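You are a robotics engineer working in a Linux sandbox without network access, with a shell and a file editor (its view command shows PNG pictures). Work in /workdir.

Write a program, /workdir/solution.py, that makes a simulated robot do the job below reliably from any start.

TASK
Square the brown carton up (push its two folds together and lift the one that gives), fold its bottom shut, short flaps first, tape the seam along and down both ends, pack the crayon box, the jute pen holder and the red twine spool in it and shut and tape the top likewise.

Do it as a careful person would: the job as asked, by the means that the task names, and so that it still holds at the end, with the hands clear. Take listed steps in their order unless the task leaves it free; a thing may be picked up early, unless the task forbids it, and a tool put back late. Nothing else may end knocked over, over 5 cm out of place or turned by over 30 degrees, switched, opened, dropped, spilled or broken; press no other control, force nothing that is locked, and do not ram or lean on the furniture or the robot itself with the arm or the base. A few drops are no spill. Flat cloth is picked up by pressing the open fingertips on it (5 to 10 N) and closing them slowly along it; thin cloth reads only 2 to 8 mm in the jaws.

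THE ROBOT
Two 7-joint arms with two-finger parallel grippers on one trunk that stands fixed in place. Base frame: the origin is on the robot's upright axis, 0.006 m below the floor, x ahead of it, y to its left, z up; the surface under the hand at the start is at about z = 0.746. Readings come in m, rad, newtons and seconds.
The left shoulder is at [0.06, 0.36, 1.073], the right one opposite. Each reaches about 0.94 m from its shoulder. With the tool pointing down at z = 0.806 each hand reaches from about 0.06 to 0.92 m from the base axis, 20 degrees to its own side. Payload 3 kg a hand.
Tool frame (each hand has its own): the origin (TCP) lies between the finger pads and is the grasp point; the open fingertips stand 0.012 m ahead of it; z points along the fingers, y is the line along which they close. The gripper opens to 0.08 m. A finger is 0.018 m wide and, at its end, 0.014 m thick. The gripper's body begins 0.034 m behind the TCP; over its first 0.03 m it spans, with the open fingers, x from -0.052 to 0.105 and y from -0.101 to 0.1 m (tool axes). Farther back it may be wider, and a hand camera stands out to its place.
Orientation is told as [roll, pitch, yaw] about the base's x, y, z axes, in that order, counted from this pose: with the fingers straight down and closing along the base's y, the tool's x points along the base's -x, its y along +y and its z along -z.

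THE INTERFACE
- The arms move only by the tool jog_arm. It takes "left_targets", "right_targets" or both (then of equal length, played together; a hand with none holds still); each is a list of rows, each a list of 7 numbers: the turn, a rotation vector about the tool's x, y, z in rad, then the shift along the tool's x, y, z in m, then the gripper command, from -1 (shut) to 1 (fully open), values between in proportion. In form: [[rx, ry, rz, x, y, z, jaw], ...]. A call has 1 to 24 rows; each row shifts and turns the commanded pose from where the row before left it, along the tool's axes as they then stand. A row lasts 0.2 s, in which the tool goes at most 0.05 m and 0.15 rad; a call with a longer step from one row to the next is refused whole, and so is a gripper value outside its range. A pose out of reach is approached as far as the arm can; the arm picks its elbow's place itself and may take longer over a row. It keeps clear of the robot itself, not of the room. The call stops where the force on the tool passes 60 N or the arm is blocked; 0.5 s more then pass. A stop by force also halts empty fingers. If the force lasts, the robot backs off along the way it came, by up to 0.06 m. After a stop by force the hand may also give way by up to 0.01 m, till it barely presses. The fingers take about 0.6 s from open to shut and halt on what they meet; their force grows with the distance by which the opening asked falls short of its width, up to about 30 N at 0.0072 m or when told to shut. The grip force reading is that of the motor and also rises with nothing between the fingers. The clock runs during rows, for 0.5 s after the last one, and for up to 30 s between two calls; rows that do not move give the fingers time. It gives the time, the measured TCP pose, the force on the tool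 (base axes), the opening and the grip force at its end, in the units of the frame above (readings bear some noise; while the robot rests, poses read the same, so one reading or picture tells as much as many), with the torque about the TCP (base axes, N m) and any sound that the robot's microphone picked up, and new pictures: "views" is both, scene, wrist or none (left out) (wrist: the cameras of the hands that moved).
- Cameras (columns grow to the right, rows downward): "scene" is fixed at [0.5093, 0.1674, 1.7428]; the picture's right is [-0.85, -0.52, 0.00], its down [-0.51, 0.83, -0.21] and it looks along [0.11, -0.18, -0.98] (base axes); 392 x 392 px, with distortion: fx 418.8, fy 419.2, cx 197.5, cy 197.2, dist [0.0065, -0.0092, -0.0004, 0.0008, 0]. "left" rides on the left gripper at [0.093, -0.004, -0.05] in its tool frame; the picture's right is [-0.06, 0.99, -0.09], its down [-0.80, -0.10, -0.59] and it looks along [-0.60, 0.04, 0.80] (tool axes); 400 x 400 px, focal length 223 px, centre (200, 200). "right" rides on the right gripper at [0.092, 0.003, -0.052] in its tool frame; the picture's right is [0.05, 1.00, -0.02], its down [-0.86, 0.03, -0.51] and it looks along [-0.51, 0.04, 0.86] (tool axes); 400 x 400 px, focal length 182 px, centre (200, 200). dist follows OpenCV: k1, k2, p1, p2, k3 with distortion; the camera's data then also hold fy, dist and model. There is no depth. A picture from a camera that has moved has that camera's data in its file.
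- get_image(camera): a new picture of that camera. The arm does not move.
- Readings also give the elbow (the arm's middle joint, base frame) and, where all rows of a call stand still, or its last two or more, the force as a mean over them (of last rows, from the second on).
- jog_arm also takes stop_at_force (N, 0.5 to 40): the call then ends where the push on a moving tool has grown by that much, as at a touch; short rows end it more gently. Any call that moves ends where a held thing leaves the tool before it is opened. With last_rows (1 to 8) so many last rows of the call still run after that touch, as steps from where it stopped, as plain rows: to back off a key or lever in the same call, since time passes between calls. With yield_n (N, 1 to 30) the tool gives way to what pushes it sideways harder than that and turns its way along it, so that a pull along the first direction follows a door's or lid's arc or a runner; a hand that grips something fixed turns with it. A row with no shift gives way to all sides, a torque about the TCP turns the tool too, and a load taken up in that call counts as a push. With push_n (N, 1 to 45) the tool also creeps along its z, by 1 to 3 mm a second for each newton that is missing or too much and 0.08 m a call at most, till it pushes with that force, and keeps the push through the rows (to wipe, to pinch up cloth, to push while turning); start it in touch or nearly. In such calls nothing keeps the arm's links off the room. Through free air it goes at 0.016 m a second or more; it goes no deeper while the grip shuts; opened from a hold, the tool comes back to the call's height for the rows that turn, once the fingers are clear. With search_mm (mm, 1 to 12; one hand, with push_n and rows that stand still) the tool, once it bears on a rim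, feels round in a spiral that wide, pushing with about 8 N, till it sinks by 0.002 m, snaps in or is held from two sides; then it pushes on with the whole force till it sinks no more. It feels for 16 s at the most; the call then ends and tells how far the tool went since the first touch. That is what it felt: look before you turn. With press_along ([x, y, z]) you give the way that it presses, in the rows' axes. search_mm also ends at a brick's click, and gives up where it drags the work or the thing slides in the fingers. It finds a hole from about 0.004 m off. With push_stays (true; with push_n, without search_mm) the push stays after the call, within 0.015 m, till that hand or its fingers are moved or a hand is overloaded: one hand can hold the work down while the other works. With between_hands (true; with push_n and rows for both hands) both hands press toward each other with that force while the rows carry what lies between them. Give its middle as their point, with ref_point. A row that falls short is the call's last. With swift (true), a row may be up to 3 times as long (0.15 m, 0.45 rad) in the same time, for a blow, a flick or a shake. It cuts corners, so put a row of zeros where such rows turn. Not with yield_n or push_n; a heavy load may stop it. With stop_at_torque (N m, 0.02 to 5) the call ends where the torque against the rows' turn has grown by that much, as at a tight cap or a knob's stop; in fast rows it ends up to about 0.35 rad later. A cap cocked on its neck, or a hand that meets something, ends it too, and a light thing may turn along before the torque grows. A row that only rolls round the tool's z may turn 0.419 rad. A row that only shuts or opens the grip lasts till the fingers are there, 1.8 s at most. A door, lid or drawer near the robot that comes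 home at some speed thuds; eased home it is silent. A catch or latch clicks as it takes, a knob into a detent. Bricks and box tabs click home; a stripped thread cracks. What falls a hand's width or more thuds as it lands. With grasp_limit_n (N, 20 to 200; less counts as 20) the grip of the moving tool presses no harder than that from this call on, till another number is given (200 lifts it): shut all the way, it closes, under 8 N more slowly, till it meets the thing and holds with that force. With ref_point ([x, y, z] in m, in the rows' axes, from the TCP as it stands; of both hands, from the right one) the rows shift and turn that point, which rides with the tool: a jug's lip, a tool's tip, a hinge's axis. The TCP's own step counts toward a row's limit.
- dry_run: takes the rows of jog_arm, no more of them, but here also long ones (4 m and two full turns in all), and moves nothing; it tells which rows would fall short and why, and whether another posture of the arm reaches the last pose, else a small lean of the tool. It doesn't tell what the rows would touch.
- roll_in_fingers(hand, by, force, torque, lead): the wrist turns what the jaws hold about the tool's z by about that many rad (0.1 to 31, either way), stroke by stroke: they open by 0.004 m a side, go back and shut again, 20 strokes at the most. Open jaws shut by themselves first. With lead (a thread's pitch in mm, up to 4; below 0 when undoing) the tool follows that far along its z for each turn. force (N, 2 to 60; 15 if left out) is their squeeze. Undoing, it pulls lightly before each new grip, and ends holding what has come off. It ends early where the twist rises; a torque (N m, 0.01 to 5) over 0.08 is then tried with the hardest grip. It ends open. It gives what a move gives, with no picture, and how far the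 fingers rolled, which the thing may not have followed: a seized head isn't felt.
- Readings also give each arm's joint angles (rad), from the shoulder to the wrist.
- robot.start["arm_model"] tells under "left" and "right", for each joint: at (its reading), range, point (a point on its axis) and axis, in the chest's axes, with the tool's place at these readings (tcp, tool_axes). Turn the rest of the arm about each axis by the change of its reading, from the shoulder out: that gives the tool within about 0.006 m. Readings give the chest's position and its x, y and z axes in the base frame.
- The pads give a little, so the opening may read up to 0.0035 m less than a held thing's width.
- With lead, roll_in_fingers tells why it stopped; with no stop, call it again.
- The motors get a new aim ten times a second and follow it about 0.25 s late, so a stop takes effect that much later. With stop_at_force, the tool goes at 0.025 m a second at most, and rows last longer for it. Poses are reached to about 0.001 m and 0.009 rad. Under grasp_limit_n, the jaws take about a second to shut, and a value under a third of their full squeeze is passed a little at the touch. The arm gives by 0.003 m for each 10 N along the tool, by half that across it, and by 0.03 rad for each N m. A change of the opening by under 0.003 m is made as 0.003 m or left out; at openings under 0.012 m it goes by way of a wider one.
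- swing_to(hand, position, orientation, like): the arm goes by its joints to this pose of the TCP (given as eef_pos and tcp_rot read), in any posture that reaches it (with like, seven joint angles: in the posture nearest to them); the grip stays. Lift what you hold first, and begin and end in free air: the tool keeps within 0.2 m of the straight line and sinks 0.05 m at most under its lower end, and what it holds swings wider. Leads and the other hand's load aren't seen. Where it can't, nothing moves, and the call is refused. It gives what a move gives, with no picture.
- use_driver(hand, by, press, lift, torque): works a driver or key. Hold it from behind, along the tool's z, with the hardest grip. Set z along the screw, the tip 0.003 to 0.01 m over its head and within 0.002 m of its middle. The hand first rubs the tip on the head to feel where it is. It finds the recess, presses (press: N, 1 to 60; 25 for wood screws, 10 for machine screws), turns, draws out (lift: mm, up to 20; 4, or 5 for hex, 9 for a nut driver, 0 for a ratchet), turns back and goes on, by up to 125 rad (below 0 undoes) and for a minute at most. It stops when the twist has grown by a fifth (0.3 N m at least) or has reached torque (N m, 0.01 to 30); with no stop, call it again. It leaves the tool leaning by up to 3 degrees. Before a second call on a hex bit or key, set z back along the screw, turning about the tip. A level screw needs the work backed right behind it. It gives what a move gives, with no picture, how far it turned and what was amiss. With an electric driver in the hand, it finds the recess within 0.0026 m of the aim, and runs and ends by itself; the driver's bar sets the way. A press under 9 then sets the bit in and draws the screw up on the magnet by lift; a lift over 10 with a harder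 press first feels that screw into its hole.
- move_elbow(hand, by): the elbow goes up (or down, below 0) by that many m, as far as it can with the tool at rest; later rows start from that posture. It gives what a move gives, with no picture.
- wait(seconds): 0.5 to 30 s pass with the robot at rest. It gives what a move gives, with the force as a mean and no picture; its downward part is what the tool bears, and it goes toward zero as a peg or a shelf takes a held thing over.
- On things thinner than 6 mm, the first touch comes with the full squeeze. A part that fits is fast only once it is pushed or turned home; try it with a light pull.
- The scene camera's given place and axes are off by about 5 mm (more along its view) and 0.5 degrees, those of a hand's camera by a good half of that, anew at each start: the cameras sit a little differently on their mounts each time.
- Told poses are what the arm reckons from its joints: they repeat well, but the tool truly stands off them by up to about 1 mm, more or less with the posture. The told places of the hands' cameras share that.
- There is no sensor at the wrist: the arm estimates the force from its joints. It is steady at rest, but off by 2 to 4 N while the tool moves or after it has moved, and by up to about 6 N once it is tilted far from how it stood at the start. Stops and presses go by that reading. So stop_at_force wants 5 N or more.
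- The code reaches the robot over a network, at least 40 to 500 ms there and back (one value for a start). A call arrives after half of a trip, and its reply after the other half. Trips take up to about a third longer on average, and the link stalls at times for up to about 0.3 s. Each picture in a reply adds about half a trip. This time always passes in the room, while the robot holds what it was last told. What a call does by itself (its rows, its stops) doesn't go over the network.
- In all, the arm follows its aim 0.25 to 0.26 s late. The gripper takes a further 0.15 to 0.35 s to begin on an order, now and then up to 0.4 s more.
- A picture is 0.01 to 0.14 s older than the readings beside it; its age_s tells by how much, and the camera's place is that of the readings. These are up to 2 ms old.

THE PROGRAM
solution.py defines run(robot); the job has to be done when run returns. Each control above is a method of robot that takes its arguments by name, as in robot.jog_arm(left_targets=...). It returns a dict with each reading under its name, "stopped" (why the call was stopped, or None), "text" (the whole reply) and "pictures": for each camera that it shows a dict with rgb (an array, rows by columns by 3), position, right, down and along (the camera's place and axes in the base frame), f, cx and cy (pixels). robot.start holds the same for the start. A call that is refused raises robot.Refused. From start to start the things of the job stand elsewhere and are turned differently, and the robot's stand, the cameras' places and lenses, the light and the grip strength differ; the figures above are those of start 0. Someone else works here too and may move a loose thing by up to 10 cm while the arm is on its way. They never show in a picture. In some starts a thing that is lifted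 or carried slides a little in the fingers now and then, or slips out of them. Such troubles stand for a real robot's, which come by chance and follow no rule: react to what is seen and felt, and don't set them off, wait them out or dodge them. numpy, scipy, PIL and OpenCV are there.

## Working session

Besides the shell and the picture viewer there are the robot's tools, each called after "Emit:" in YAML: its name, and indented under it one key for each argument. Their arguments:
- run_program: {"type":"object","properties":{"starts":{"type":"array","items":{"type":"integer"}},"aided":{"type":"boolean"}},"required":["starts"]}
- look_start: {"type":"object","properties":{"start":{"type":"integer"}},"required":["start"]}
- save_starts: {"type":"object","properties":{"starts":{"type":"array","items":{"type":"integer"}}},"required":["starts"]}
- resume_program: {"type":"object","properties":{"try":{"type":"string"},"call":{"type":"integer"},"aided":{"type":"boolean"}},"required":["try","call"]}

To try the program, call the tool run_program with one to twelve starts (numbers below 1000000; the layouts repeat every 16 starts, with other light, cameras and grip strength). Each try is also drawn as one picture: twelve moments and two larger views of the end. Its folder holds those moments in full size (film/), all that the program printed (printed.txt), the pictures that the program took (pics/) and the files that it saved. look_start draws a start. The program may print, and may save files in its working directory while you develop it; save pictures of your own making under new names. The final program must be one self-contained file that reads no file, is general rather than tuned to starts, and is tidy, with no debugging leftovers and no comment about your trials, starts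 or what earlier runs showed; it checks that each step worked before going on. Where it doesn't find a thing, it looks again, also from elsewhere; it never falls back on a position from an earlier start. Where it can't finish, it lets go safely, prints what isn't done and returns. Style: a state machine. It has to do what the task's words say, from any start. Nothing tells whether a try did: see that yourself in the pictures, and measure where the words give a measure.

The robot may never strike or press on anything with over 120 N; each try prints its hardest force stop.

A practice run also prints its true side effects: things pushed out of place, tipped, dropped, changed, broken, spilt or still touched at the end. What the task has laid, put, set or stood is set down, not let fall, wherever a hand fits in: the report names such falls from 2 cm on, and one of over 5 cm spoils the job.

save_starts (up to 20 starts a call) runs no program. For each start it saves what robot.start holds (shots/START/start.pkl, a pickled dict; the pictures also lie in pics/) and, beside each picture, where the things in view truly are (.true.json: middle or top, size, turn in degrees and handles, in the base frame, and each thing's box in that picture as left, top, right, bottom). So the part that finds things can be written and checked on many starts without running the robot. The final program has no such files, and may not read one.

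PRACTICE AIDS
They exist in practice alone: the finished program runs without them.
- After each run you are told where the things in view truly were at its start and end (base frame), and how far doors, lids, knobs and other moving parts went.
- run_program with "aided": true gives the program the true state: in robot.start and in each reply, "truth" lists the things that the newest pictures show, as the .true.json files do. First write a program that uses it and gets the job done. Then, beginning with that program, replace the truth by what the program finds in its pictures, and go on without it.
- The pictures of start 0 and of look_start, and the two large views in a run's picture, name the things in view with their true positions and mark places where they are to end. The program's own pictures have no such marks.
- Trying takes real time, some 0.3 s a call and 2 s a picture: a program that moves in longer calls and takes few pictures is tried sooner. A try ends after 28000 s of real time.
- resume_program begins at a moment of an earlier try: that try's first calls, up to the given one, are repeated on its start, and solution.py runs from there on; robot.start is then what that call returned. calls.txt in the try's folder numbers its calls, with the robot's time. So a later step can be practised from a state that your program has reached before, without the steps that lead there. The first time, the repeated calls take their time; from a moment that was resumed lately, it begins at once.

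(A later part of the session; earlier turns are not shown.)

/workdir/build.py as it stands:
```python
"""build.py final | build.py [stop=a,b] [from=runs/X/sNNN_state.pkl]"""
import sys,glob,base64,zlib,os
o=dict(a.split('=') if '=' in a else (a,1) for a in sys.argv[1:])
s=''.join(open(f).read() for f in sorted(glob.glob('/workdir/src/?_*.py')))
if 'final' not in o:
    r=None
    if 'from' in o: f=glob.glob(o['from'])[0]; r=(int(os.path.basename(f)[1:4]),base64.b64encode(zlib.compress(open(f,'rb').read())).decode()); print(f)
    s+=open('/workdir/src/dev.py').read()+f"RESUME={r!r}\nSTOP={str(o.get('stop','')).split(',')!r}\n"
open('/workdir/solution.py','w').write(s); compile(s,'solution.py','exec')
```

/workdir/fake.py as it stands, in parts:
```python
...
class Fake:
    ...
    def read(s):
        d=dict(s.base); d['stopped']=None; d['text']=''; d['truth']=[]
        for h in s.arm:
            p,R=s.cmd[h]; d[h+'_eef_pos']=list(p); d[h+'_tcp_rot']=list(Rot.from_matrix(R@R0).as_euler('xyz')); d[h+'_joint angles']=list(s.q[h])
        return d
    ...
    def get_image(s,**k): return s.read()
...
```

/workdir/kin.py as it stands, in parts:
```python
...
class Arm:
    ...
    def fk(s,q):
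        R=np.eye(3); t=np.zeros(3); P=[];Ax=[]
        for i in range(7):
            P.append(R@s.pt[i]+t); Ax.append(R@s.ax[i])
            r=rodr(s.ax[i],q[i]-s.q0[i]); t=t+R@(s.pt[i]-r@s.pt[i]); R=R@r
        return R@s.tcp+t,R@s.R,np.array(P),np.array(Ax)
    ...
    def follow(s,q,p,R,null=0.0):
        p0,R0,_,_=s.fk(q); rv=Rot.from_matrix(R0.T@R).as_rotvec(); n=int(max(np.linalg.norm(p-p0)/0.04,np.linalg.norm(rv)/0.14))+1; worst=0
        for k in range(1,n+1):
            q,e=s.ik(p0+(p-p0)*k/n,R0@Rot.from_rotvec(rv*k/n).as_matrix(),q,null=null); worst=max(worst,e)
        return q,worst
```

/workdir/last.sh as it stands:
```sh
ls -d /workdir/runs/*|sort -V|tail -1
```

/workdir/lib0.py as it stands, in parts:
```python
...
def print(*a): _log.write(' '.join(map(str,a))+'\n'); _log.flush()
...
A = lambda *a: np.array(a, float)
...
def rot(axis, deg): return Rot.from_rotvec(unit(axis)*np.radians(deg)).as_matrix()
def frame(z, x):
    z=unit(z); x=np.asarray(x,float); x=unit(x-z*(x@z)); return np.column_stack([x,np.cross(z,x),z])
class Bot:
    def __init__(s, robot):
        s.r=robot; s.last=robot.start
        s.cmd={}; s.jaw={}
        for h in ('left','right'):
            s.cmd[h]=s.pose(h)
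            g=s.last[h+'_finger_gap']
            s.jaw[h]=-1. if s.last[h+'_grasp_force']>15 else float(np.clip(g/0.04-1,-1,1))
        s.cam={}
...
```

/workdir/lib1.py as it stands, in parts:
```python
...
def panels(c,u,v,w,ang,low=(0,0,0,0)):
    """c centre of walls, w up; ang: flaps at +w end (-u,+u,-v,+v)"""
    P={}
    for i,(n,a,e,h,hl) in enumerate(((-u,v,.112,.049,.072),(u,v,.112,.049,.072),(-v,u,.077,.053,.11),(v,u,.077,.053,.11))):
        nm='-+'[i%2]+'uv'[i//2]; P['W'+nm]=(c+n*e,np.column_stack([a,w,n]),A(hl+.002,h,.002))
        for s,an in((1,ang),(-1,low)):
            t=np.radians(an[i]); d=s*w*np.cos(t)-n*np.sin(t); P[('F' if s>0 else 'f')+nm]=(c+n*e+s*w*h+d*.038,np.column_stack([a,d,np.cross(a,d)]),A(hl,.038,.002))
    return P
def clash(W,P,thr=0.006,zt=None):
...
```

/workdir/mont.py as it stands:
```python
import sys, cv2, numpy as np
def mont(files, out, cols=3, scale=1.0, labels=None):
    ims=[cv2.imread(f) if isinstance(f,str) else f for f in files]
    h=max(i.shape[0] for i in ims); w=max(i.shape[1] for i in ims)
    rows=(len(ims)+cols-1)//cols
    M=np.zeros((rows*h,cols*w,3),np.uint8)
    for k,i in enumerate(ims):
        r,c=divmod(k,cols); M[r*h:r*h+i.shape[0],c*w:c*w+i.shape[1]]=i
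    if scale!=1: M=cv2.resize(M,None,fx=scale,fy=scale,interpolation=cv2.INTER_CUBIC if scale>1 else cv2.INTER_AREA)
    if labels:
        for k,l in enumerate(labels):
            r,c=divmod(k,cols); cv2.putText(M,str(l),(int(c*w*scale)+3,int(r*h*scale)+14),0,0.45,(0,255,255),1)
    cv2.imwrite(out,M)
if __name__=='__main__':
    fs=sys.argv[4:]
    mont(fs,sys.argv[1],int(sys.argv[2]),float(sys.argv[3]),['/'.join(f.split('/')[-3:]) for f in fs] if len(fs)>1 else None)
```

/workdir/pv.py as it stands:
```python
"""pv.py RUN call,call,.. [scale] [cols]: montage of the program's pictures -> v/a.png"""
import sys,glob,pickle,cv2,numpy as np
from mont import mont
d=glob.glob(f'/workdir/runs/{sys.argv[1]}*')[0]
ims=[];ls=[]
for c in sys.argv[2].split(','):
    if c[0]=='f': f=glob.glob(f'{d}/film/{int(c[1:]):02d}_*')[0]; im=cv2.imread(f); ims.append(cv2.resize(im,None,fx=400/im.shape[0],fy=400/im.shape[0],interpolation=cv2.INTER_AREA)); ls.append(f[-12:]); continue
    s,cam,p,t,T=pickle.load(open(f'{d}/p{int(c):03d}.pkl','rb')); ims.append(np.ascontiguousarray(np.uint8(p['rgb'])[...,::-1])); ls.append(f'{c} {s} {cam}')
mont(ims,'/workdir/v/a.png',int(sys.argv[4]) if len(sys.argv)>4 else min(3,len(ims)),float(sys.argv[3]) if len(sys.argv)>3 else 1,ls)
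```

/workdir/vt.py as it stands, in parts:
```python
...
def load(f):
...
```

View /workdir/v/a.png

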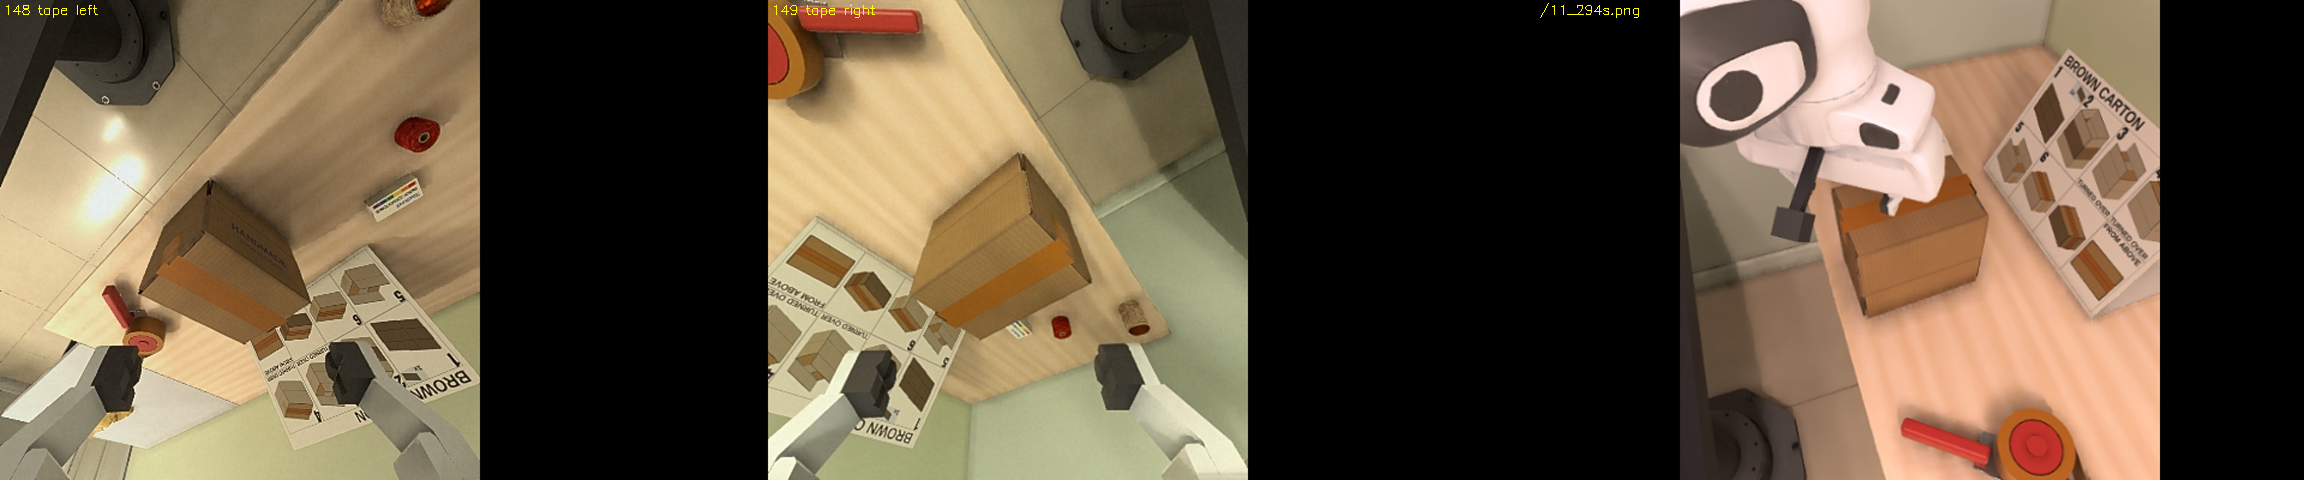

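```bash
cd /workdir && python3 build.py from=runs/046_start17/s149_tip_on_end.pkl
```

```text
runs/046_start17/s149_tip_on_end.pkl
```

Emit:
resume_program:
  try: "046_start17"
  call: 149
  aided: true

```text
start 17: the program ran to its end; ended at 531 s after 113 calls; force stops 0; side effects: none; picture: runs/047_start17/film.png
truly, at the start (base frame, m): brown carton middle [0.614, 0.016, 0.749], turned -86.0 degrees; crayon box middle [0.757, 0.284, 0.76], turned -97.0 degrees; brown carton inside top [0.567, 0.013, 0.825], turned -86.0 degrees; jute pen holder middle [0.503, 0.285, 0.783], turned 88.0 degrees; red twine spool middle [0.667, 0.366, 0.768], turned -141.0 degrees; brown carton back bottom flap middle [0.534, -0.14, 0.758], turned to 0.0 degrees (shut 90.0, open 0.0); brown carton front bottom flap middle [0.523, 0.01, 0.749], turned to 0.0 degrees (shut 90.0, open 0.0); brown carton left bottom flap middle [0.524, 0.045, 0.755], turned to 0.0 degrees (shut 90.0, open 0.0); brown carton right bottom flap middle [0.54, -0.174, 0.751], turned to -0.0 degrees (shut 90.0, open 0.0); brown carton back wall middle [0.625, -0.133, 0.758], turned to 178.0 degrees (shut 90.0, open 0.0); brown carton left wall middle [0.611, 0.051, 0.755], turned to 2.0 degrees (shut 90.0, open 0.0); brown carton right wall middle [0.627, -0.168, 0.751], turned to 2.0 degrees (shut 90.0, open 0.0)
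truly, at the end (base frame, m): brown carton middle [0.577, -0.082, 0.802], turned 180.0 degrees; jute pen holder middle [0.572, -0.031, 0.813], turned 75.0 degrees; red twine spool middle [0.572, 0.035, 0.798], turned -154.0 degrees; brown carton back top flap middle [0.571, 0.058, 0.891], turned to 20.4 degrees (shut 90.0, open 0.0); brown carton front top flap middle [0.577, -0.069, 0.891], turned to 19.5 degrees (shut 90.0, open 0.0); brown carton right top flap middle [0.5, -0.003, 0.851], turned to 90.6 degrees (shut 90.0, open 0.0); brown carton back wall middle [0.571, 0.071, 0.802], turned to 92.6 degrees (shut 90.0, open 0.0); brown carton right wall middle [0.462, -0.005, 0.802], turned to 87.4 degrees (shut 90.0, open 0.0); brown carton left top flap middle [0.647, -0.007, 0.852], turned to 89.2 degrees (shut 90.0, open 0.0); red tape gun middle [0.582, -0.379, 0.776], turned -40.0 degrees
truly, parts that move: brown carton back bottom flap turns from 90 (shut) to 0 (open) degrees: 0 at the start, 0 to 90.6 on the way, 90.3 at the end; brown carton front bottom flap turns from 90 (shut) to 0 (open) degrees: 0 at the start, -0.4 to 90.5 on the way, 90.3 at the end; brown carton left bottom flap turns from 90 (shut) to 0 (open) degrees: 0 at the start, 0 to 110.5 on the way, 91.4 at the end; brown carton right bottom flap turns from 90 (shut) to 0 (open) degrees: -0 at the start, -0 to 110.9 on the way, 91.7 at the end; brown carton back wall turns from 90 (shut) to 0 (open) degrees: 178 at the start, 92.6 to 178 on the way, 92.6 at the end; brown carton left wall turns from 90 (shut) to 0 (open) degrees: 2 at the start, 2 to 87.4 on the way, 87.4 at the end; brown carton right wall turns from 90 (shut) to 0 (open) degrees: 2 at the start, 2 to 87.4 on the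 way, 87.4 at the end; brown carton right top flap turns from 90 (shut) to 0 (open) degrees: -0 at the start, -0 to 172 on the way, 90.6 at the end
```

```bash
cd /workdir && cat $(./last.sh)/log.txt | grep -v ' rest:' | cut -c1-200
```

```text
== 149 tip_on_end t=294 BB=91 FB=90 LB=98 RB=100 BT=1 LW=87 carton:573,-83,876/1/t90 wall:576,71,876/0 box:757,284,760/-97 spool:667,366,768/-141 holder:495,433,783/88
  150 roll_over:926 | l 570,103,877 F=-1,-1,-1 g=30 | r 577,-119,877 F=2,-2,2 g=30   
  151 roll_over:928 | l 571,85,878 e=0,5,0 r=0 F=-1,10,0 g=30 | r 578,-97,878 e=1,-5,0 r=0 F=1,-13,6 g=30   
  153 roll_over:929 | l 607,87,875 e=1,4,1 r=0 F=-1,8,0 g=30 | r 613,-97,874 e=1,-5,0 r=0 F=2,-9,2 g=30   BB=90 carton:611,-82,875/-21/t90 wall:606,72,868/0
  154 roll_over:931 | l 605,112,864 F=-1,-2,-2 g=30 | r 612,-120,864 F=2,0,2 g=30   RB=98 carton:610,-84,860/92/t87 wall:606,69,861/0
  155 roll_over:932 | l 604,147,1030 F=-2,0,-2 g=30 | r 613,-155,1030 F=1,-2,2 g=30   
  > 160 fitted 0.37 on end 607,-3,748/2.4 (84, 84, 108, 108) skew 2 moved -2,1 err -1,4
== 160 set_upright t=319 BB=90 FB=90 LB=98 RB=98 BT=1 LW=87
  161 roll_over:926 | l 568,104,894 F=-1,0,-1 g=30 | r 576,-118,893 F=2,-2,3 g=30   
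  162 roll_over:928 | l 569,87,894 e=1,6,0 r=0 F=-4,14,1 g=30 | r 577,-96,894 e=1,-5,1 r=0 F=3,-12,4 g=30   carton:612,-79,861/92/t88 wall:607,75,861/0
  164 roll_over:929 | l 602,88,850 e=0,5,0 r=0 F=-4,7,0 g=30 | r 611,-96,850 e=2,-5,0 r=1 F=5,-9,3 g=30   LB=96 RB=97 carton:579,-82,812/-179/t90 wall:570,72,811/0 gun:582,-379,776/-40
  165 roll_over:931 | l 601,112,840 F=-1,-2,0 g=30 | r 610,-119,840 F=3,0,2 g=30   carton:576,-81,802/-180/t90 wall:569,72,802/0
  166 roll_over:932 | l 600,148,1031 F=-1,-2,-1 g=30 | r 612,-154,1031 F=3,-2,2 g=30   
  > 171 fitted 0.51 along 571,-6,748/1.6 (0, 3, 0, 3) skew -1 moved -4,-1 err -1,-1
== 171 spread t=343 BB=90 FB=90 LB=96 RB=97 BT=1 LW=87
  172 spread:1029 | l 570,52,923 F=1,-2,2 g=60 | r 573,-62,923 F=1,0,2 g=60   leaflet:928,-21,880/-90
  174 spread:1031 | l 569,106,837 e=1,4,0 r=0 F=-2,8,1 g=60 | r 576,-119,836 e=1,-5,-1 r=0 F=1,-10,2 g=60   LB=95 RB=96 BT=-140 FT=-144
  175 spread:1032 | l 568,100,1005 F=1,-3,-2 g=60 | r 575,-111,1005 F=1,-1,3 g=60   LB=94 RB=95 BT=-72 FT=-73
  > 180 fitted 0.49 along 570,-5,748/1.6 (3, 0, -72, -75) skew -3 moved -1,1 err -1,1
== 180 pack t=364 BB=90 FB=90 LB=94 RB=95 BT=-72 FT=-73 LW=87 carton:576,-83,802/-178/t90 wall:566,70,802/0
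  181 pack:1114 | r 480,-368,1069 F=2,-1,3 g=80   
  183 take:845 | l 762,321,902 F=0,0,4 g=72   
  > 184 find crayon box 0.36 756,281,748/-97.0
  > 184 polish 757,280,748/-97.5 [50.6 23.9 23. ]
  185 take:848 | l 761,312,772 F=0,-2,1 g=72   
  186 take:849 | l 761,312,772 F=0,-3,1 g=46   
  187 pack:1122 | l 568,33,932 F=0,0,1 g=46   box:569,5,920/-88
  188 put:855 | l 569,33,791 F=0,-2,2 g=46   box:569,5,780/-88
  189 put:856 | l 572,30,786 e=3,-4,8 r=1 F=1,-2,3 g=46   RT=12 carton:572,-83,810/-178/t89 wall:561,70,811/0 box:573,2,775/-88/t1
  190 put:857 | l 572,31,785 e=3,-3,7 r=1 F=1,-1,2 g=60   LB=92 RT=15 box:572,2,774/-88/t5
  191 put:858 | l 568,34,978 F=1,-2,0 g=60   LB=91 BT=-71 carton:577,-82,802/-178/t90 wall:566,71,802/0 box:575,2,764/-88
== 191 pack t=388 BB=90 FB=90 LB=91 RB=95 BT=-71 FT=-73 RT=1 LW=87
  192 pack:1114 | r 480,-368,1068 F=0,-1,3 g=80   
  194 take:845 | l 667,367,911 F=1,-3,2 g=71   
  > 195 find twine spool 0.59 667,366,748/-2.3
  > 195 polish 667,367,748/-2.0 [24.1 43. ]
  196 take:848 | l 667,367,780 F=1,-2,1 g=71   
  197 take:849 | l 667,367,780 F=0,-2,1 g=49   
  198 pack:1122 | l 568,34,941 F=0,-2,-1 g=49   spool:568,34,930/-152
  199 put:855 | l 568,34,820 F=1,-2,1 g=49   spool:568,34,808/-152
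  200 put:856 | l 568,34,810 e=0,0,3 r=0 F=0,-1,3 g=49  row 5 (left hand): changed by as much as was asked; the comm spool:568,34,798/-152
  201 put:857 | l 568,34,810 F=0,-1,3 g=63   
  202 put:858 | l 568,33,1010 F=0,-4,0 g=63   
== 202 pack t=408 BB=90 FB=90 LB=91 RB=95 BT=-71 FT=-73 RT=1 LW=87
  203 pack:1114 | r 480,-368,1068 F=0,-1,2 g=80   
  205 take:845 | l 494,433,942 F=0,-2,2 g=78   
  > 206 find pen holder 0.51 495,434,748/-2.3
  > 206 polish 495,435,748/0.8 [27.9 72.1]
  207 take:848 | l 496,435,812 F=0,-2,0 g=78   
  208 take:849 | l 495,435,812 F=-1,-1,1 g=56   
  209 pack:1122 | l 571,-33,970 F=-1,-1,0 g=56   holder:571,-34,942/77
  210 put:855 | l 571,-32,848 F=0,-1,1 g=56   holder:571,-34,819/77
  211 put:856 | l 571,-32,842 e=1,-1,6 r=0 F=3,-1,2 g=56  row 5 (left hand): changed by as much as was asked; the comm RB=94 holder:571,-34,813/77
  212 put:857 | l 572,-32,842 F=3,-3,1 g=70   
  213 put:858 | l 571,-31,1041 F=0,-2,1 g=70   
== 213 pack t=430 BB=90 FB=90 LB=91 RB=94 BT=-71 FT=-73 RT=1 LW=87 holder:571,-32,813/77
== 213 raise_long t=430 BB=90 FB=90 LB=91 RB=94 BT=-71 FT=-73 RT=1 LW=87
  214 raise_long:1046 | l 565,175,859 F=-1,0,0 g=60 | r 575,-185,860 F=1,0,3 g=60   
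  216 raise_long:1047 | l 568,54,921 F=-1,1,1 g=60 | r 572,-65,921 F=0,-6,1 g=60   BT=28 FT=30
  217 raise_long:1048 | l 567,119,1013 F=-1,-1,-1 g=60 | r 574,-129,1012 F=3,-2,2 g=60   RB=93
  > 222 fitted 0.54 along 571,-6,748/2.4 (3, 3, 3, 3) skew -3 moved 2,0 err -1,0
== 222 turn_across t=447 BB=90 FB=90 LB=91 RB=93 BT=2 FT=2 RT=1 LW=87
  223 swivel:961 | l 431,264,1089 F=0,-1,1 g=80 | r 574,-79,916 F=0,0,2 g=60   
  224 swivel:963 | r 575,-82,916 F=1,-2,2 g=40   
  225 swivel:964 | r 575,-82,916 F=1,-2,2 g=3   
  226 swivel:966 | r 498,-6,916 F=-2,-2,2 g=3   carton:498,-8,802/90/t90 wall:651,-1,802/0 box:583,-8,764/-179 spool:614,-2,798/116 holder:549,-3,813/-15
  227 swivel:967 | r 498,-6,916 F=-1,-3,2 g=50   
  228 swivel:968 | r 498,-5,996 F=0,-2,0 g=50   
  > 233 fitted 0.57 across 573,-5,748/0.1 (0, 0, 0, 3) skew -3 moved -2,0 err -2,0
== 233 fold_short t=468 BB=90 FB=90 LB=91 RB=93 BT=2 RT=1 LW=87
  234 fold_short:994 | l 583,166,894 F=0,0,0 g=60 | r 584,-175,894 F=0,-2,0 g=60   
  235 fold_short:994 | l 583,112,840 e=0,-3,2 r=0 F=0,-5,6 g=60 | r 584,-120,840 e=0,4,2 r=1 F=3,6,4 g=61   RB=92 LT=123 RT=126
  236 fold_short:994 | l 583,126,836 e=0,-4,2 r=0 F=0,-8,3 g=60 | r 584,-136,836 e=0,3,2 r=0 F=0,2,4 g=60   LT=170 RT=172
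  237 fold_short:994 | l 583,114,974 F=-1,-1,-1 g=60 | r 583,-122,975 F=1,-3,2 g=60   LT=93 RT=94
  > 242 fitted 0.55 across 574,-5,748/1.2 (93, 93, 0, 3) skew -3 moved 0,0 err 0,0
== 242 turn_along t=488 BB=90 FB=90 LB=91 RB=92 LT=93 RT=94 LW=87
  243 swivel:961 | l 442,269,1089 F=-1,-2,0 g=80 | r 497,-7,916 F=2,-1,2 g=60   
  244 swivel:963 | r 496,-7,916 F=1,-1,3 g=40   
  245 swivel:964 | r 496,-7,916 F=2,-1,3 g=3   
  246 swivel:966 | r 575,-82,916 F=1,-2,1 g=3   RT=93 carton:577,-83,802/180/t90 wall:571,71,802/0 box:578,2,764/-90 spool:572,34,798/-154 holder:573,-31,813/75
  247 swivel:967 | r 575,-82,916 F=1,-1,1 g=50   LT=92
  248 swivel:968 | r 575,-82,996 F=1,-1,2 g=50   
  > 253 fitted 0.52 along 573,-3,748/-0.2 (93, 93, 3, -3) skew -3 moved -2,2 err -1,3
== 253 fold_long t=511 BB=90 FB=90 LB=91 RB=92 LT=92 RT=93 LW=87
  254 fold_long:1016 | l 573,114,920 F=-1,0,-1 g=60 | r 572,-119,919 F=1,-2,1 g=60   
  255 fold_long:1017 | l 573,47,900 F=0,0,5 g=60 | r 572,-53,899 F=0,-3,5 g=60   BT=46 FT=50
  256 fold_long:1018 | l 577,37,872 e=-1,-4,3 r=1 F=0,-6,8 g=60 | r 568,-45,872 e=0,3,3 r=0 F=3,4,9 g=60   BT=89 FT=90 LT=90 RT=91
  257 fold_long:1019 | l 573,131,1006 F=0,-1,0 g=60 | r 572,-137,1006 F=1,-1,2 g=60   BT=20 FT=20 LT=89
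  > 262 fitted 0.56 along 574,-5,748/0.2 (90, 90, 21, 21) skew -3 moved 1,-2 err 0,0
EXC Traceback (most recent call last):
  File "solution.py", line 1215, in run
    try: job.run(first)
         ~~~~~~~^^^^^^^
  File "solution.py", line 1130, in run
    state = self.step(state)
  File "solution.py", line 1213, in step
    return st(j,state)
  File "solution.py", line 1133, in step
    return state()
  File "solution.py", line 1021, in fold_long
    raise Setback("a long flap sprang back")
<run_path>.Setback: a long flap sprang back

== end 262 BB=90 FB=90 LB=91 RB=92 BT=20 FT=20 LT=89 RT=91 LW=87
```

```bash
cd /workdir
grep -E '^ *(40|41|189|190)\b' runs/047_start17/calls.txt | cut -c1-300; head -3 runs/047_start17/calls.txt | cut -c1-200; cat lib1.py | sed -n '/def handpts/,$p'; cat kin.py
cat > solution.py <<'E'
import pickle
def run(robot):
    print(robot.start['text'][:1500])
    pickle.dump(('x','scene',robot.get_image(camera='scene')['pictures']['scene'],None,None),open('p001.pkl','wb'))
    pickle.dump(('x','right',robot.get_image(camera='right')['pictures']['right'],None,None),open('p002.pkl','wb'))
    pickle.dump(('x','left',robot.get_image(camera='left')['pictures']['left'],None,None),open('p003.pkl','wb'))
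E
```

```text
40 68.9 s jog_arm
41 70.6 s jog_arm
189 384.4 s jog_arm
190 386.0 s jog_arm
1 2.0 s jog_arm
2 2.0 s get_image
3 2.1 s get_image
def handpts(gap):
    H=dict(_H)
    for s in(-1,1):
        f=np.vstack([_bx(-.009,.009,gap/2,gap/2+.014,-.007,.012),_bx(-.01,.01,gap/2+.012,gap/2+.027,-.034,-.022)]); H['f+' if s>0 else 'f-']=f*A(1,s,1)
    return H
def panels(c,u,v,w,ang,low=(0,0,0,0)):
    """c centre of walls, w up; ang: flaps at +w end (-u,+u,-v,+v)"""
    P={}
    for i,(n,a,e,h,hl) in enumerate(((-u,v,.112,.049,.072),(u,v,.112,.049,.072),(-v,u,.077,.053,.11),(v,u,.077,.053,.11))):
        nm='-+'[i%2]+'uv'[i//2]; P['W'+nm]=(c+n*e,np.column_stack([a,w,n]),A(hl+.002,h,.002))
        for s,an in((1,ang),(-1,low)):
            t=np.radians(an[i]); d=s*w*np.cos(t)-n*np.sin(t); P[('F' if s>0 else 'f')+nm]=(c+n*e+s*w*h+d*.038,np.column_stack([a,d,np.cross(a,d)]),A(hl,.038,.002))
    return P
def clash(W,P,thr=0.006,zt=None):
    p,R,gap=W; o=[]
    for n,q in handpts(gap).items():
        q=p+q@R.T
        for m,(c,Rp,h) in P.items():
            e=np.abs((q-c)@Rp)-h; d=(np.linalg.norm(np.maximum(e,0),axis=1)+np.minimum(e.max(1),0)).min()
            if d<thr: o.append(f'{n}/{m}:{d*1000:.0f}')
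        if zt and q[:,2].min()-zt<thr: o.append(f'{n}/table:{(q[:,2].min()-zt)*1000:.0f}')
    return ' '.join(o)
ROLL=A(-0.184,-0.036,0)
def gunpose(pt,psi,u=X):
    t=np.radians(psi); R=frame(np.cross(Z,u),Z*np.cos(t)-u*np.sin(t)); return (pt-R@ROLL,R)
def press(pt,n,lean,deg,gap):
    t=np.radians(deg); R=frame(-n*np.cos(t)-lean*np.sin(t),lean)
    return (pt-R@A(0,0,0.012)+n*0.009*abs(np.sin(t)),R,gap)
def sq(c,ax,half,lean,deg=25,gap=0.03): return press(c-ax*half,-ax,lean,deg,gap),press(c+ax*half,ax,lean,deg,gap)
import numpy as np, pickle
from scipy.spatial.transform import Rotation as Rot
def rodr(a,t):
    K=np.array([[0,-a[2],a[1]],[a[2],0,-a[0]],[-a[1],a[0],0]]); return np.eye(3)+np.sin(t)*K+(1-np.cos(t))*K@K
class Arm:
    def __init__(s,start,h):
        m=start['arm_model'][h]; c=np.array(start['chest position'])
        s.q0=np.array(m['at']); s.pt=np.array(m['point'])+c; s.ax=np.array(m['axis']); s.ax/=np.linalg.norm(s.ax,axis=1)[:,None]
        s.tcp=np.array(m['tcp'])+c; s.R=Rot.from_matrix(np.array(m['tool_axes']).T).as_matrix(); s.lo,s.hi=np.array(m['range']).T
        s.nom=np.array([0,0.2,0,2.2,0,1.2,-0.78])
    def fk(s,q):
        R=np.eye(3); t=np.zeros(3); P=[];Ax=[]
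        for i in range(7):
            P.append(R@s.pt[i]+t); Ax.append(R@s.ax[i])
            r=rodr(s.ax[i],q[i]-s.q0[i]); t=t+R@(s.pt[i]-r@s.pt[i]); R=R@r
        return R@s.tcp+t,R@s.R,np.array(P),np.array(Ax)
    def ik(s,p,R,q,it=30,null=0.0):
        q=np.array(q,float)
        for k in range(it):
            p0,R0,P,Ax=s.fk(q); e=np.r_[p-p0,0.3*Rot.from_matrix(R@R0.T).as_rotvec()]
            if np.linalg.norm(e)<2e-4 and k>0: break
            J=np.vstack([np.cross(Ax,p0-P).T,0.3*Ax.T]); Ji=J.T@np.linalg.inv(J@J.T+1e-4*np.eye(6))
            dq=Ji@e+(np.eye(7)-Ji@J)@(s.nom-q)*(null if k==0 else 0)
            q=np.clip(q+dq*min(1,0.3/np.abs(dq).max()),s.lo,s.hi)
        return q,np.linalg.norm(e)
    def follow(s,q,p,R,null=0.0):
        p0,R0,_,_=s.fk(q); rv=Rot.from_matrix(R0.T@R).as_rotvec(); n=int(max(np.linalg.norm(p-p0)/0.04,np.linalg.norm(rv)/0.14))+1; worst=0
        for k in range(1,n+1):
            q,e=s.ik(p0+(p-p0)*k/n,R0@Rot.from_rotvec(rv*k/n).as_matrix(),q,null=null); worst=max(worst,e)
        return q,worst
```

Emit:
resume_program:
  try: "047_start17"
  call: 189
  aided: true

```text
start 17: the program ran to its end; ended at 385 s after 3 calls; force stops 0; side effects: order crayons is still touched; carton right top is still touched; picture: runs/048_start17/film.png
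truly, at the start (base frame, m): brown carton middle [0.614, 0.016, 0.749], turned -86.0 degrees; crayon box middle [0.757, 0.284, 0.76], turned -97.0 degrees; brown carton inside top [0.567, 0.013, 0.825], turned -86.0 degrees; jute pen holder middle [0.503, 0.285, 0.783], turned 88.0 degrees; red twine spool middle [0.667, 0.366, 0.768], turned -141.0 degrees; brown carton back bottom flap middle [0.534, -0.14, 0.758], turned to 0.0 degrees (shut 90.0, open 0.0); brown carton front bottom flap middle [0.523, 0.01, 0.749], turned to 0.0 degrees (shut 90.0, open 0.0); brown carton left bottom flap middle [0.524, 0.045, 0.755], turned to 0.0 degrees (shut 90.0, open 0.0); brown carton right bottom flap middle [0.54, -0.174, 0.751], turned to -0.0 degrees (shut 90.0, open 0.0); brown carton back wall middle [0.625, -0.133, 0.758], turned to 178.0 degrees (shut 90.0, open 0.0); brown carton left wall middle [0.611, 0.051, 0.755], turned to 2.0 degrees (shut 90.0, open 0.0); brown carton right wall middle [0.627, -0.168, 0.751], turned to 2.0 degrees (shut 90.0, open 0.0)
truly, at the end (base frame, m): brown carton middle [0.572, -0.083, 0.81], turned -178.0 degrees; crayon box middle [0.573, 0.002, 0.775], turned -88.0 degrees; brown carton inside top [0.573, -0.006, 0.764], turned -178.0 degrees; jute pen holder middle [0.495, 0.433, 0.783], turned 88.0 degrees; red twine spool middle [0.667, 0.366, 0.768], turned -141.0 degrees; brown carton back bottom flap middle [0.566, 0.032, 0.758], turned to 90.4 degrees (shut 90.0, open 0.0); brown carton back wall middle [0.561, 0.07, 0.811], turned to 92.6 degrees (shut 90.0, open 0.0); brown carton front bottom flap middle [0.575, -0.044, 0.758], turned to 90.4 degrees (shut 90.0, open 0.0); brown carton left bottom flap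 middle [0.643, -0.005, 0.77], turned to 94.0 degrees (shut 90.0, open 0.0); brown carton right bottom flap middle [0.496, -0.007, 0.759], turned to 95.2 degrees (shut 90.0, open 0.0); brown carton left wall middle [0.678, -0.003, 0.819], turned to 87.4 degrees (shut 90.0, open 0.0); brown carton back top flap middle [0.554, 0.105, 0.876], turned to -71.7 degrees (shut 90.0, open 0.0); brown carton right wall middle [0.455, -0.01, 0.802], turned to 87.4 degrees (shut 90.0, open 0.0); brown carton left top flap middle [0.671, -0.004, 0.906], turned to 0.0 degrees (shut 90.0, open 0.0); brown carton right top flap middle [0.456, -0.011, 0.889], turned to 12.3 degrees (shut 90.0, open 0.0); brown carton front top flap middle [0.568, -0.12, 0.874], turned to -72.8 degrees (shut 90.0, open 0.0)
truly, parts that move: brown carton back bottom flap turns from 90 (shut) to 0 (open) degrees: 0 at the start, 0 to 90.6 on the way, 90.4 at the end; brown carton front bottom flap turns from 90 (shut) to 0 (open) degrees: 0 at the start, 0 to 90.5 on the way, 90.4 at the end; brown carton left bottom flap turns from 90 (shut) to 0 (open) degrees: 0 at the start, 0 to 97.8 on the way, 94 at the end; brown carton right bottom flap turns from 90 (shut) to 0 (open) degrees: -0 at the start, -0 to 99.9 on the way, 95.2 at the end; brown carton back wall turns from 90 (shut) to 0 (open) degrees: 178 at the start, 92.6 to 178 on the way, 92.6 at the end; brown carton left wall turns from 90 (shut) to 0 (open) degrees: 2 at the start, 2 to 87.4 on the way, 87.4 at the end; brown carton right wall turns from 90 (shut) to 0 (open) degrees: 2 at the start, 2 to 87.4 on the way, 87.4 at the end; brown carton left top flap turns from 90 (shut) to 0 (open) degrees: -0 at the start, -0 to -0 on the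 way, 0 at the end
t: 384.4
left_eef_pos: [0.5722, 0.0305, 0.7865]
left_tcp_rot: [0.019, 0.585, -1.529]
left_wrist_force: [1.2, -1.7, 3.0]
left_wrist_torque: [-0.02, 0.12, -0.11]
left_finger_gap: 0.0464
left_grasp_force: 18.2
left_joint angles: [0.604, 0.813, 0.105, 1.602, -0.553, 1.199, -0.515]
left_elbow: [0.29, 0.191, 1.2309]
right_eef_pos: [0.4792, -0.3675, 1.0685]
right_tcp_rot: [-0.002, -0.087, 0.899]
right_wrist_force: [3.2, -1.3, 3.0]
right_wrist_torque: [-0.03, 0.41, -0.02]
right_finger_gap: 0.08
right_grasp_force: 0.0
right_joint angles: [0.195, -0.424, -0.227, 2.522, -0.03, 0.979, -0.897]
right_elbow: [0.008, -0.3892, 1.394]
left joints allow a turn about the tool's z of: [3.316, -3.316]
the left forearm leant on something, up to 41 N
chest position: [-0.0006, 0.0002, 1.0731]
chest axes: [[1.0, 0.0, 0.0006], [0.0, 1.0, -0.0002], [-0.0006, 0.0002, 1.0]]
hardest press of base, trunk or arm so far: 41 N
```

```bash
cd /workdir && head -12 $(./last.sh)/printed.txt | cut -c1-300; python3 pv.py 048 1,2 1.2
```

```text
t: 384.4
left_eef_pos: [0.5722, 0.0305, 0.7865]
left_tcp_rot: [0.019, 0.585, -1.529]
left_wrist_force: [1.2, -1.7, 3.0]
left_wrist_torque: [-0.02, 0.12, -0.11]
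left_finger_gap: 0.0464
left_grasp_force: 18.2
left_joint angles: [0.604, 0.813, 0.105, 1.602, -0.553, 1.199, -0.515]
left_elbow: [0.29, 0.191, 1.2309]
right_eef_pos: [0.4792, -0.3675, 1.0685]
right_tcp_rot: [-0.002, -0.087, 0.899]
right_wrist_force: [3.2, -1.3, 3.0]
```

View /workdir/v/a.png

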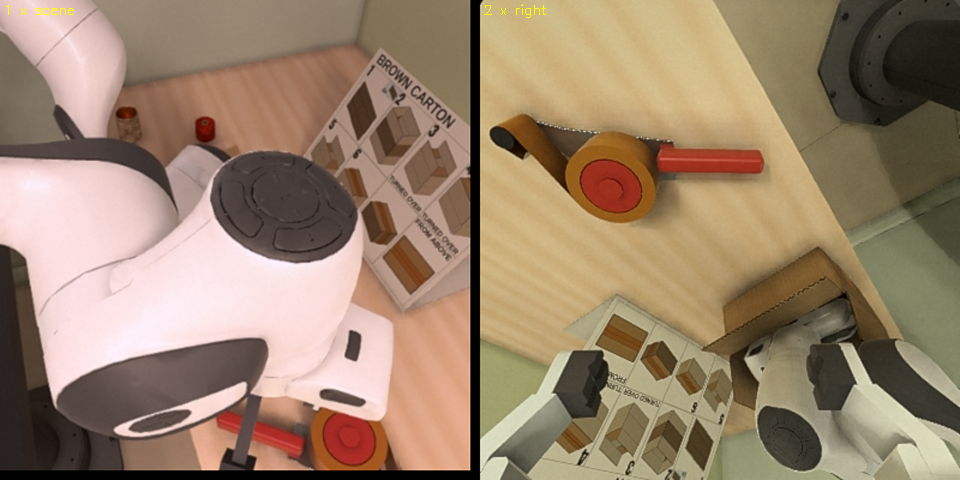

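```bash
cd /workdir && sed -n '/^_bx\|^_H\|^def _bx/p' lib1.py | cut -c1-600; cat > t.py <<'E'
import numpy as np,pickle
exec(open('lib0.py').read().split('class Bot')[0]); exec(open('lib1.py').read()[open('lib1.py').read().index('def _bx') if 'def _bx' in open('lib1.py').read() else open('lib1.py').read().index('_bx='):])
from kin import Arm
import glob
st=pickle.load(open(glob.glob('shots/*/start.pkl')[0],'rb')); arm=Arm(st,'left')
q=np.array([0.604, 0.813, 0.105, 1.602, -0.553, 1.199, -0.515])
c=A(.571,-.005,.748)
def plate(q):
    p,R,P,Ax=arm.fk(q); a=Ax[5]; w=P[5]+a*((P[4]-P[5])@a); a=a if a[0]<0 else -a
    return [np.round((w+a*k-c)*1000) for k in (0,.09)]
print(plate(q))
for name,be,v,h,gap in [('box',34,.039,.031,.06),('box',25,.025,.049,.06),('box',28,.028,.049,.06),('box',30,.03,.049,.06),('box',28,.028,.054,.06),('box',25,.022,.054,.06),('sp',20,.039,.061,.063),('sp',22,.02,.063,.063),('sp',28,.025,.063,.063),('sp',30,.03,.063,.063),('ho',0,-.026,.09,.07),('ho',0,-.036,.084,.07),('ho',-5,-.036,.084,.07)]:
    R=rot(X,be)@frame(-Z,Y); p=c+A(0,v,h)
    q2,e=arm.follow(q,p,R)
    print(name,be,v,h,clash((p,R,gap),panels(c+Z*.0548,X,Y,Z,(0,0,-48,-48),(90,)*4),0.012),plate(q2)[1])
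E
python3 t.py
```

```text
def _bx(x0,x1,y0,y1,z0,z1,d=0.003):
_H={'palm':np.vstack([_bx(-.02,.02,-.101,.101,-.07,-.034),_bx(-.022,.022,-.1,.1,-.105,-.07),_cyl(.032,-.112,-.05)]),'block':_bx(-.055,-.025,-.016,.016,-.079,-.043),Traceback (most recent call last):
  File "/workdir/t.py", line 2, in <module>
    exec(open('lib0.py').read().split('class Bot')[0]); exec(open('lib1.py').read()[open('lib1.py').read().index('def _bx') if 'def _bx' in open('lib1.py').read() else open('lib1.py').read().index('_bx='):])
                                                        ~~~~^^^^^^^^^^^^^^^^^^^^^^^^^^^^^^^^^^^^^^^^^^^^^^^^^^^^^^^^^^^^^^^^^^^^^^^^^^^^^^^^^^^^^^^^^^^^^^^^^^^^^^^^^^^^^^^^^^^^^^^^^^^^^^^^^^^^^^^^^^^^^^^^^^^
  File "<string>", line 6, in <module>
NameError: name 'Y' is not defined
```

```bash
cd /workdir && sed -n '/^_H/,+2p' lib1.py | tail -2 | cut -c1-400; python3 - <<'E'
s=open('t.py').read().split('\n'); s[1]="exec(open('lib0.py').read()); exec(open('lib1.py').read())"; open('t.py','w').write('\n'.join(s))
E
python3 t.py
```

```text
 'cam':_bx(-.0135,.0135,-.017,.017,-.0135,.0135)@rot(Y,-34).T+A(.09,0,-.064),'rod':np.linspace([.027,0,-.089],[.078,0,-.068],20),'wrist':np.vstack([_cyl(.045,-.27,-.11),_bx(-.02,.02,.04,.095,-.145,-.112)])}
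def handpts(gap):
```

```bash
cd /workdir && python3 t.py; echo rc $?; head -c 600 t.py; tail -5 lib0.py | cut -c1-200
```

```text
rc 0
import numpy as np,pickle
exec(open('lib0.py').read()); exec(open('lib1.py').read())
from kin import Arm
import glob
st=pickle.load(open(glob.glob('shots/*/start.pkl')[0],'rb')); arm=Arm(st,'left')
q=np.array([0.604, 0.813, 0.105, 1.602, -0.553, 1.199, -0.515])
c=A(.571,-.005,.748)
def plate(q):
    p,R,P,Ax=arm.fk(q); a=Ax[5]; w=P[5]+a*((P[4]-P[5])@a); a=a if a[0]<0 else -a
    return [np.round((w+a*k-c)*1000) for k in (0,.09)]
print(plate(q))
for name,be,v,h,gap in [('box',34,.039,.031,.06),('box',25,.025,.049,.06),('box',28,.028,.049,.06),('box',30,.03,.049,.06),('box',28,.028,.054,.06),('b        for n in getattr(s,'names',('brown carton',)):
            t=s.T.get(n)
            if t: o.append(f"{n[-6:]}:{I(1000*np.array(t.get('centre',t.get('top'))))} yaw {t.get('yaw')} tilt {t.get('tilt')}")
        print(' T',tag or name or '',' '.join(o)); return s.T
    def save(s): pickle.dump({k:v for k,v in s.last.items() if k!='pictures'},open('state.pkl','wb'))
```

```bash
cd /workdir && cat log.txt
```

```text
[array([-44., -17., 252.]), array([-121.,  -56.,  227.])]
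box 34 0.039 0.031 palm/W-u:9 palm/F-u:10 palm/W+u:9 palm/F+u:10 cam/F+v:-2 wrist/W-v:7 wrist/F-v:6 f-/f-u:8 f+/f+u:8 [-122.  -52.  219.]
box 25 0.025 0.049 palm/W-u:9 palm/F-u:9 palm/W+u:9 palm/F+u:9 cam/F+v:5 [-123.  -40.  247.]
box 28 0.028 0.049 palm/W-u:9 palm/F-u:9 palm/W+u:9 palm/F+u:9 cam/F+v:8 [-123.  -46.  244.]
box 30 0.03 0.049 palm/W-u:9 palm/F-u:9 palm/W+u:9 palm/F+u:9 cam/F+v:11 [-123.  -50.  242.]
box 28 0.028 0.054 palm/W-u:9 palm/F-u:9 palm/W+u:9 palm/F+u:9 [-123.  -46.  249.]
box 25 0.022 0.054 palm/W-u:9 palm/F-u:9 palm/W+u:9 palm/F+u:9 cam/F+v:11 [-123.  -43.  252.]
sp 20 0.039 0.061 palm/W-u:9 palm/F-u:9 palm/W+u:9 palm/F+u:9 cam/F+v:-2 [-124.  -13.  262.]
sp 22 0.02 0.063 palm/W-u:9 palm/F-u:9 palm/W+u:9 palm/F+u:9 [-124.  -37.  263.]
sp 28 0.025 0.063 palm/W-u:9 palm/F-u:9 palm/W+u:9 palm/F+u:9 [-123.  -50.  258.]
sp 30 0.03 0.063 palm/W-u:9 palm/F-u:9 palm/W+u:9 palm/F+u:9 [-123.  -51.  255.]
ho 0 -0.026 0.09 palm/F-u:9 palm/F+u:9 [-126.  -21.  297.]
ho 0 -0.036 0.084 palm/F-u:9 palm/F+u:9 block/F-v:3 [-126.  -29.  291.]
ho -5 -0.036 0.084 palm/F-u:9 palm/F+u:9 block/F-v:9 [-126.  -17.  290.]
```

```bash
cd /workdir && python3 - <<'E'
import pickle,cv2,numpy as np
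from mont import mont
ims=[]
for f,(x,y,w) in (('runs/046_start17/p148.pkl',(105,140,160)),('runs/046_start17/p149.pkl',(110,120,170)),('runs/047_start17/p159.pkl',(90,110,220)),('runs/047_start17/p160.pkl',(90,110,220))):
    p=pickle.load(open(f,'rb'))[2]; im=np.uint8(p['rgb'])[y:y+w,x:x+w,::-1]; ims.append(cv2.resize(im,(400,400),interpolation=cv2.INTER_CUBIC))
mont(ims,'v/a.png',4)
E
```

```text
(no output)
```

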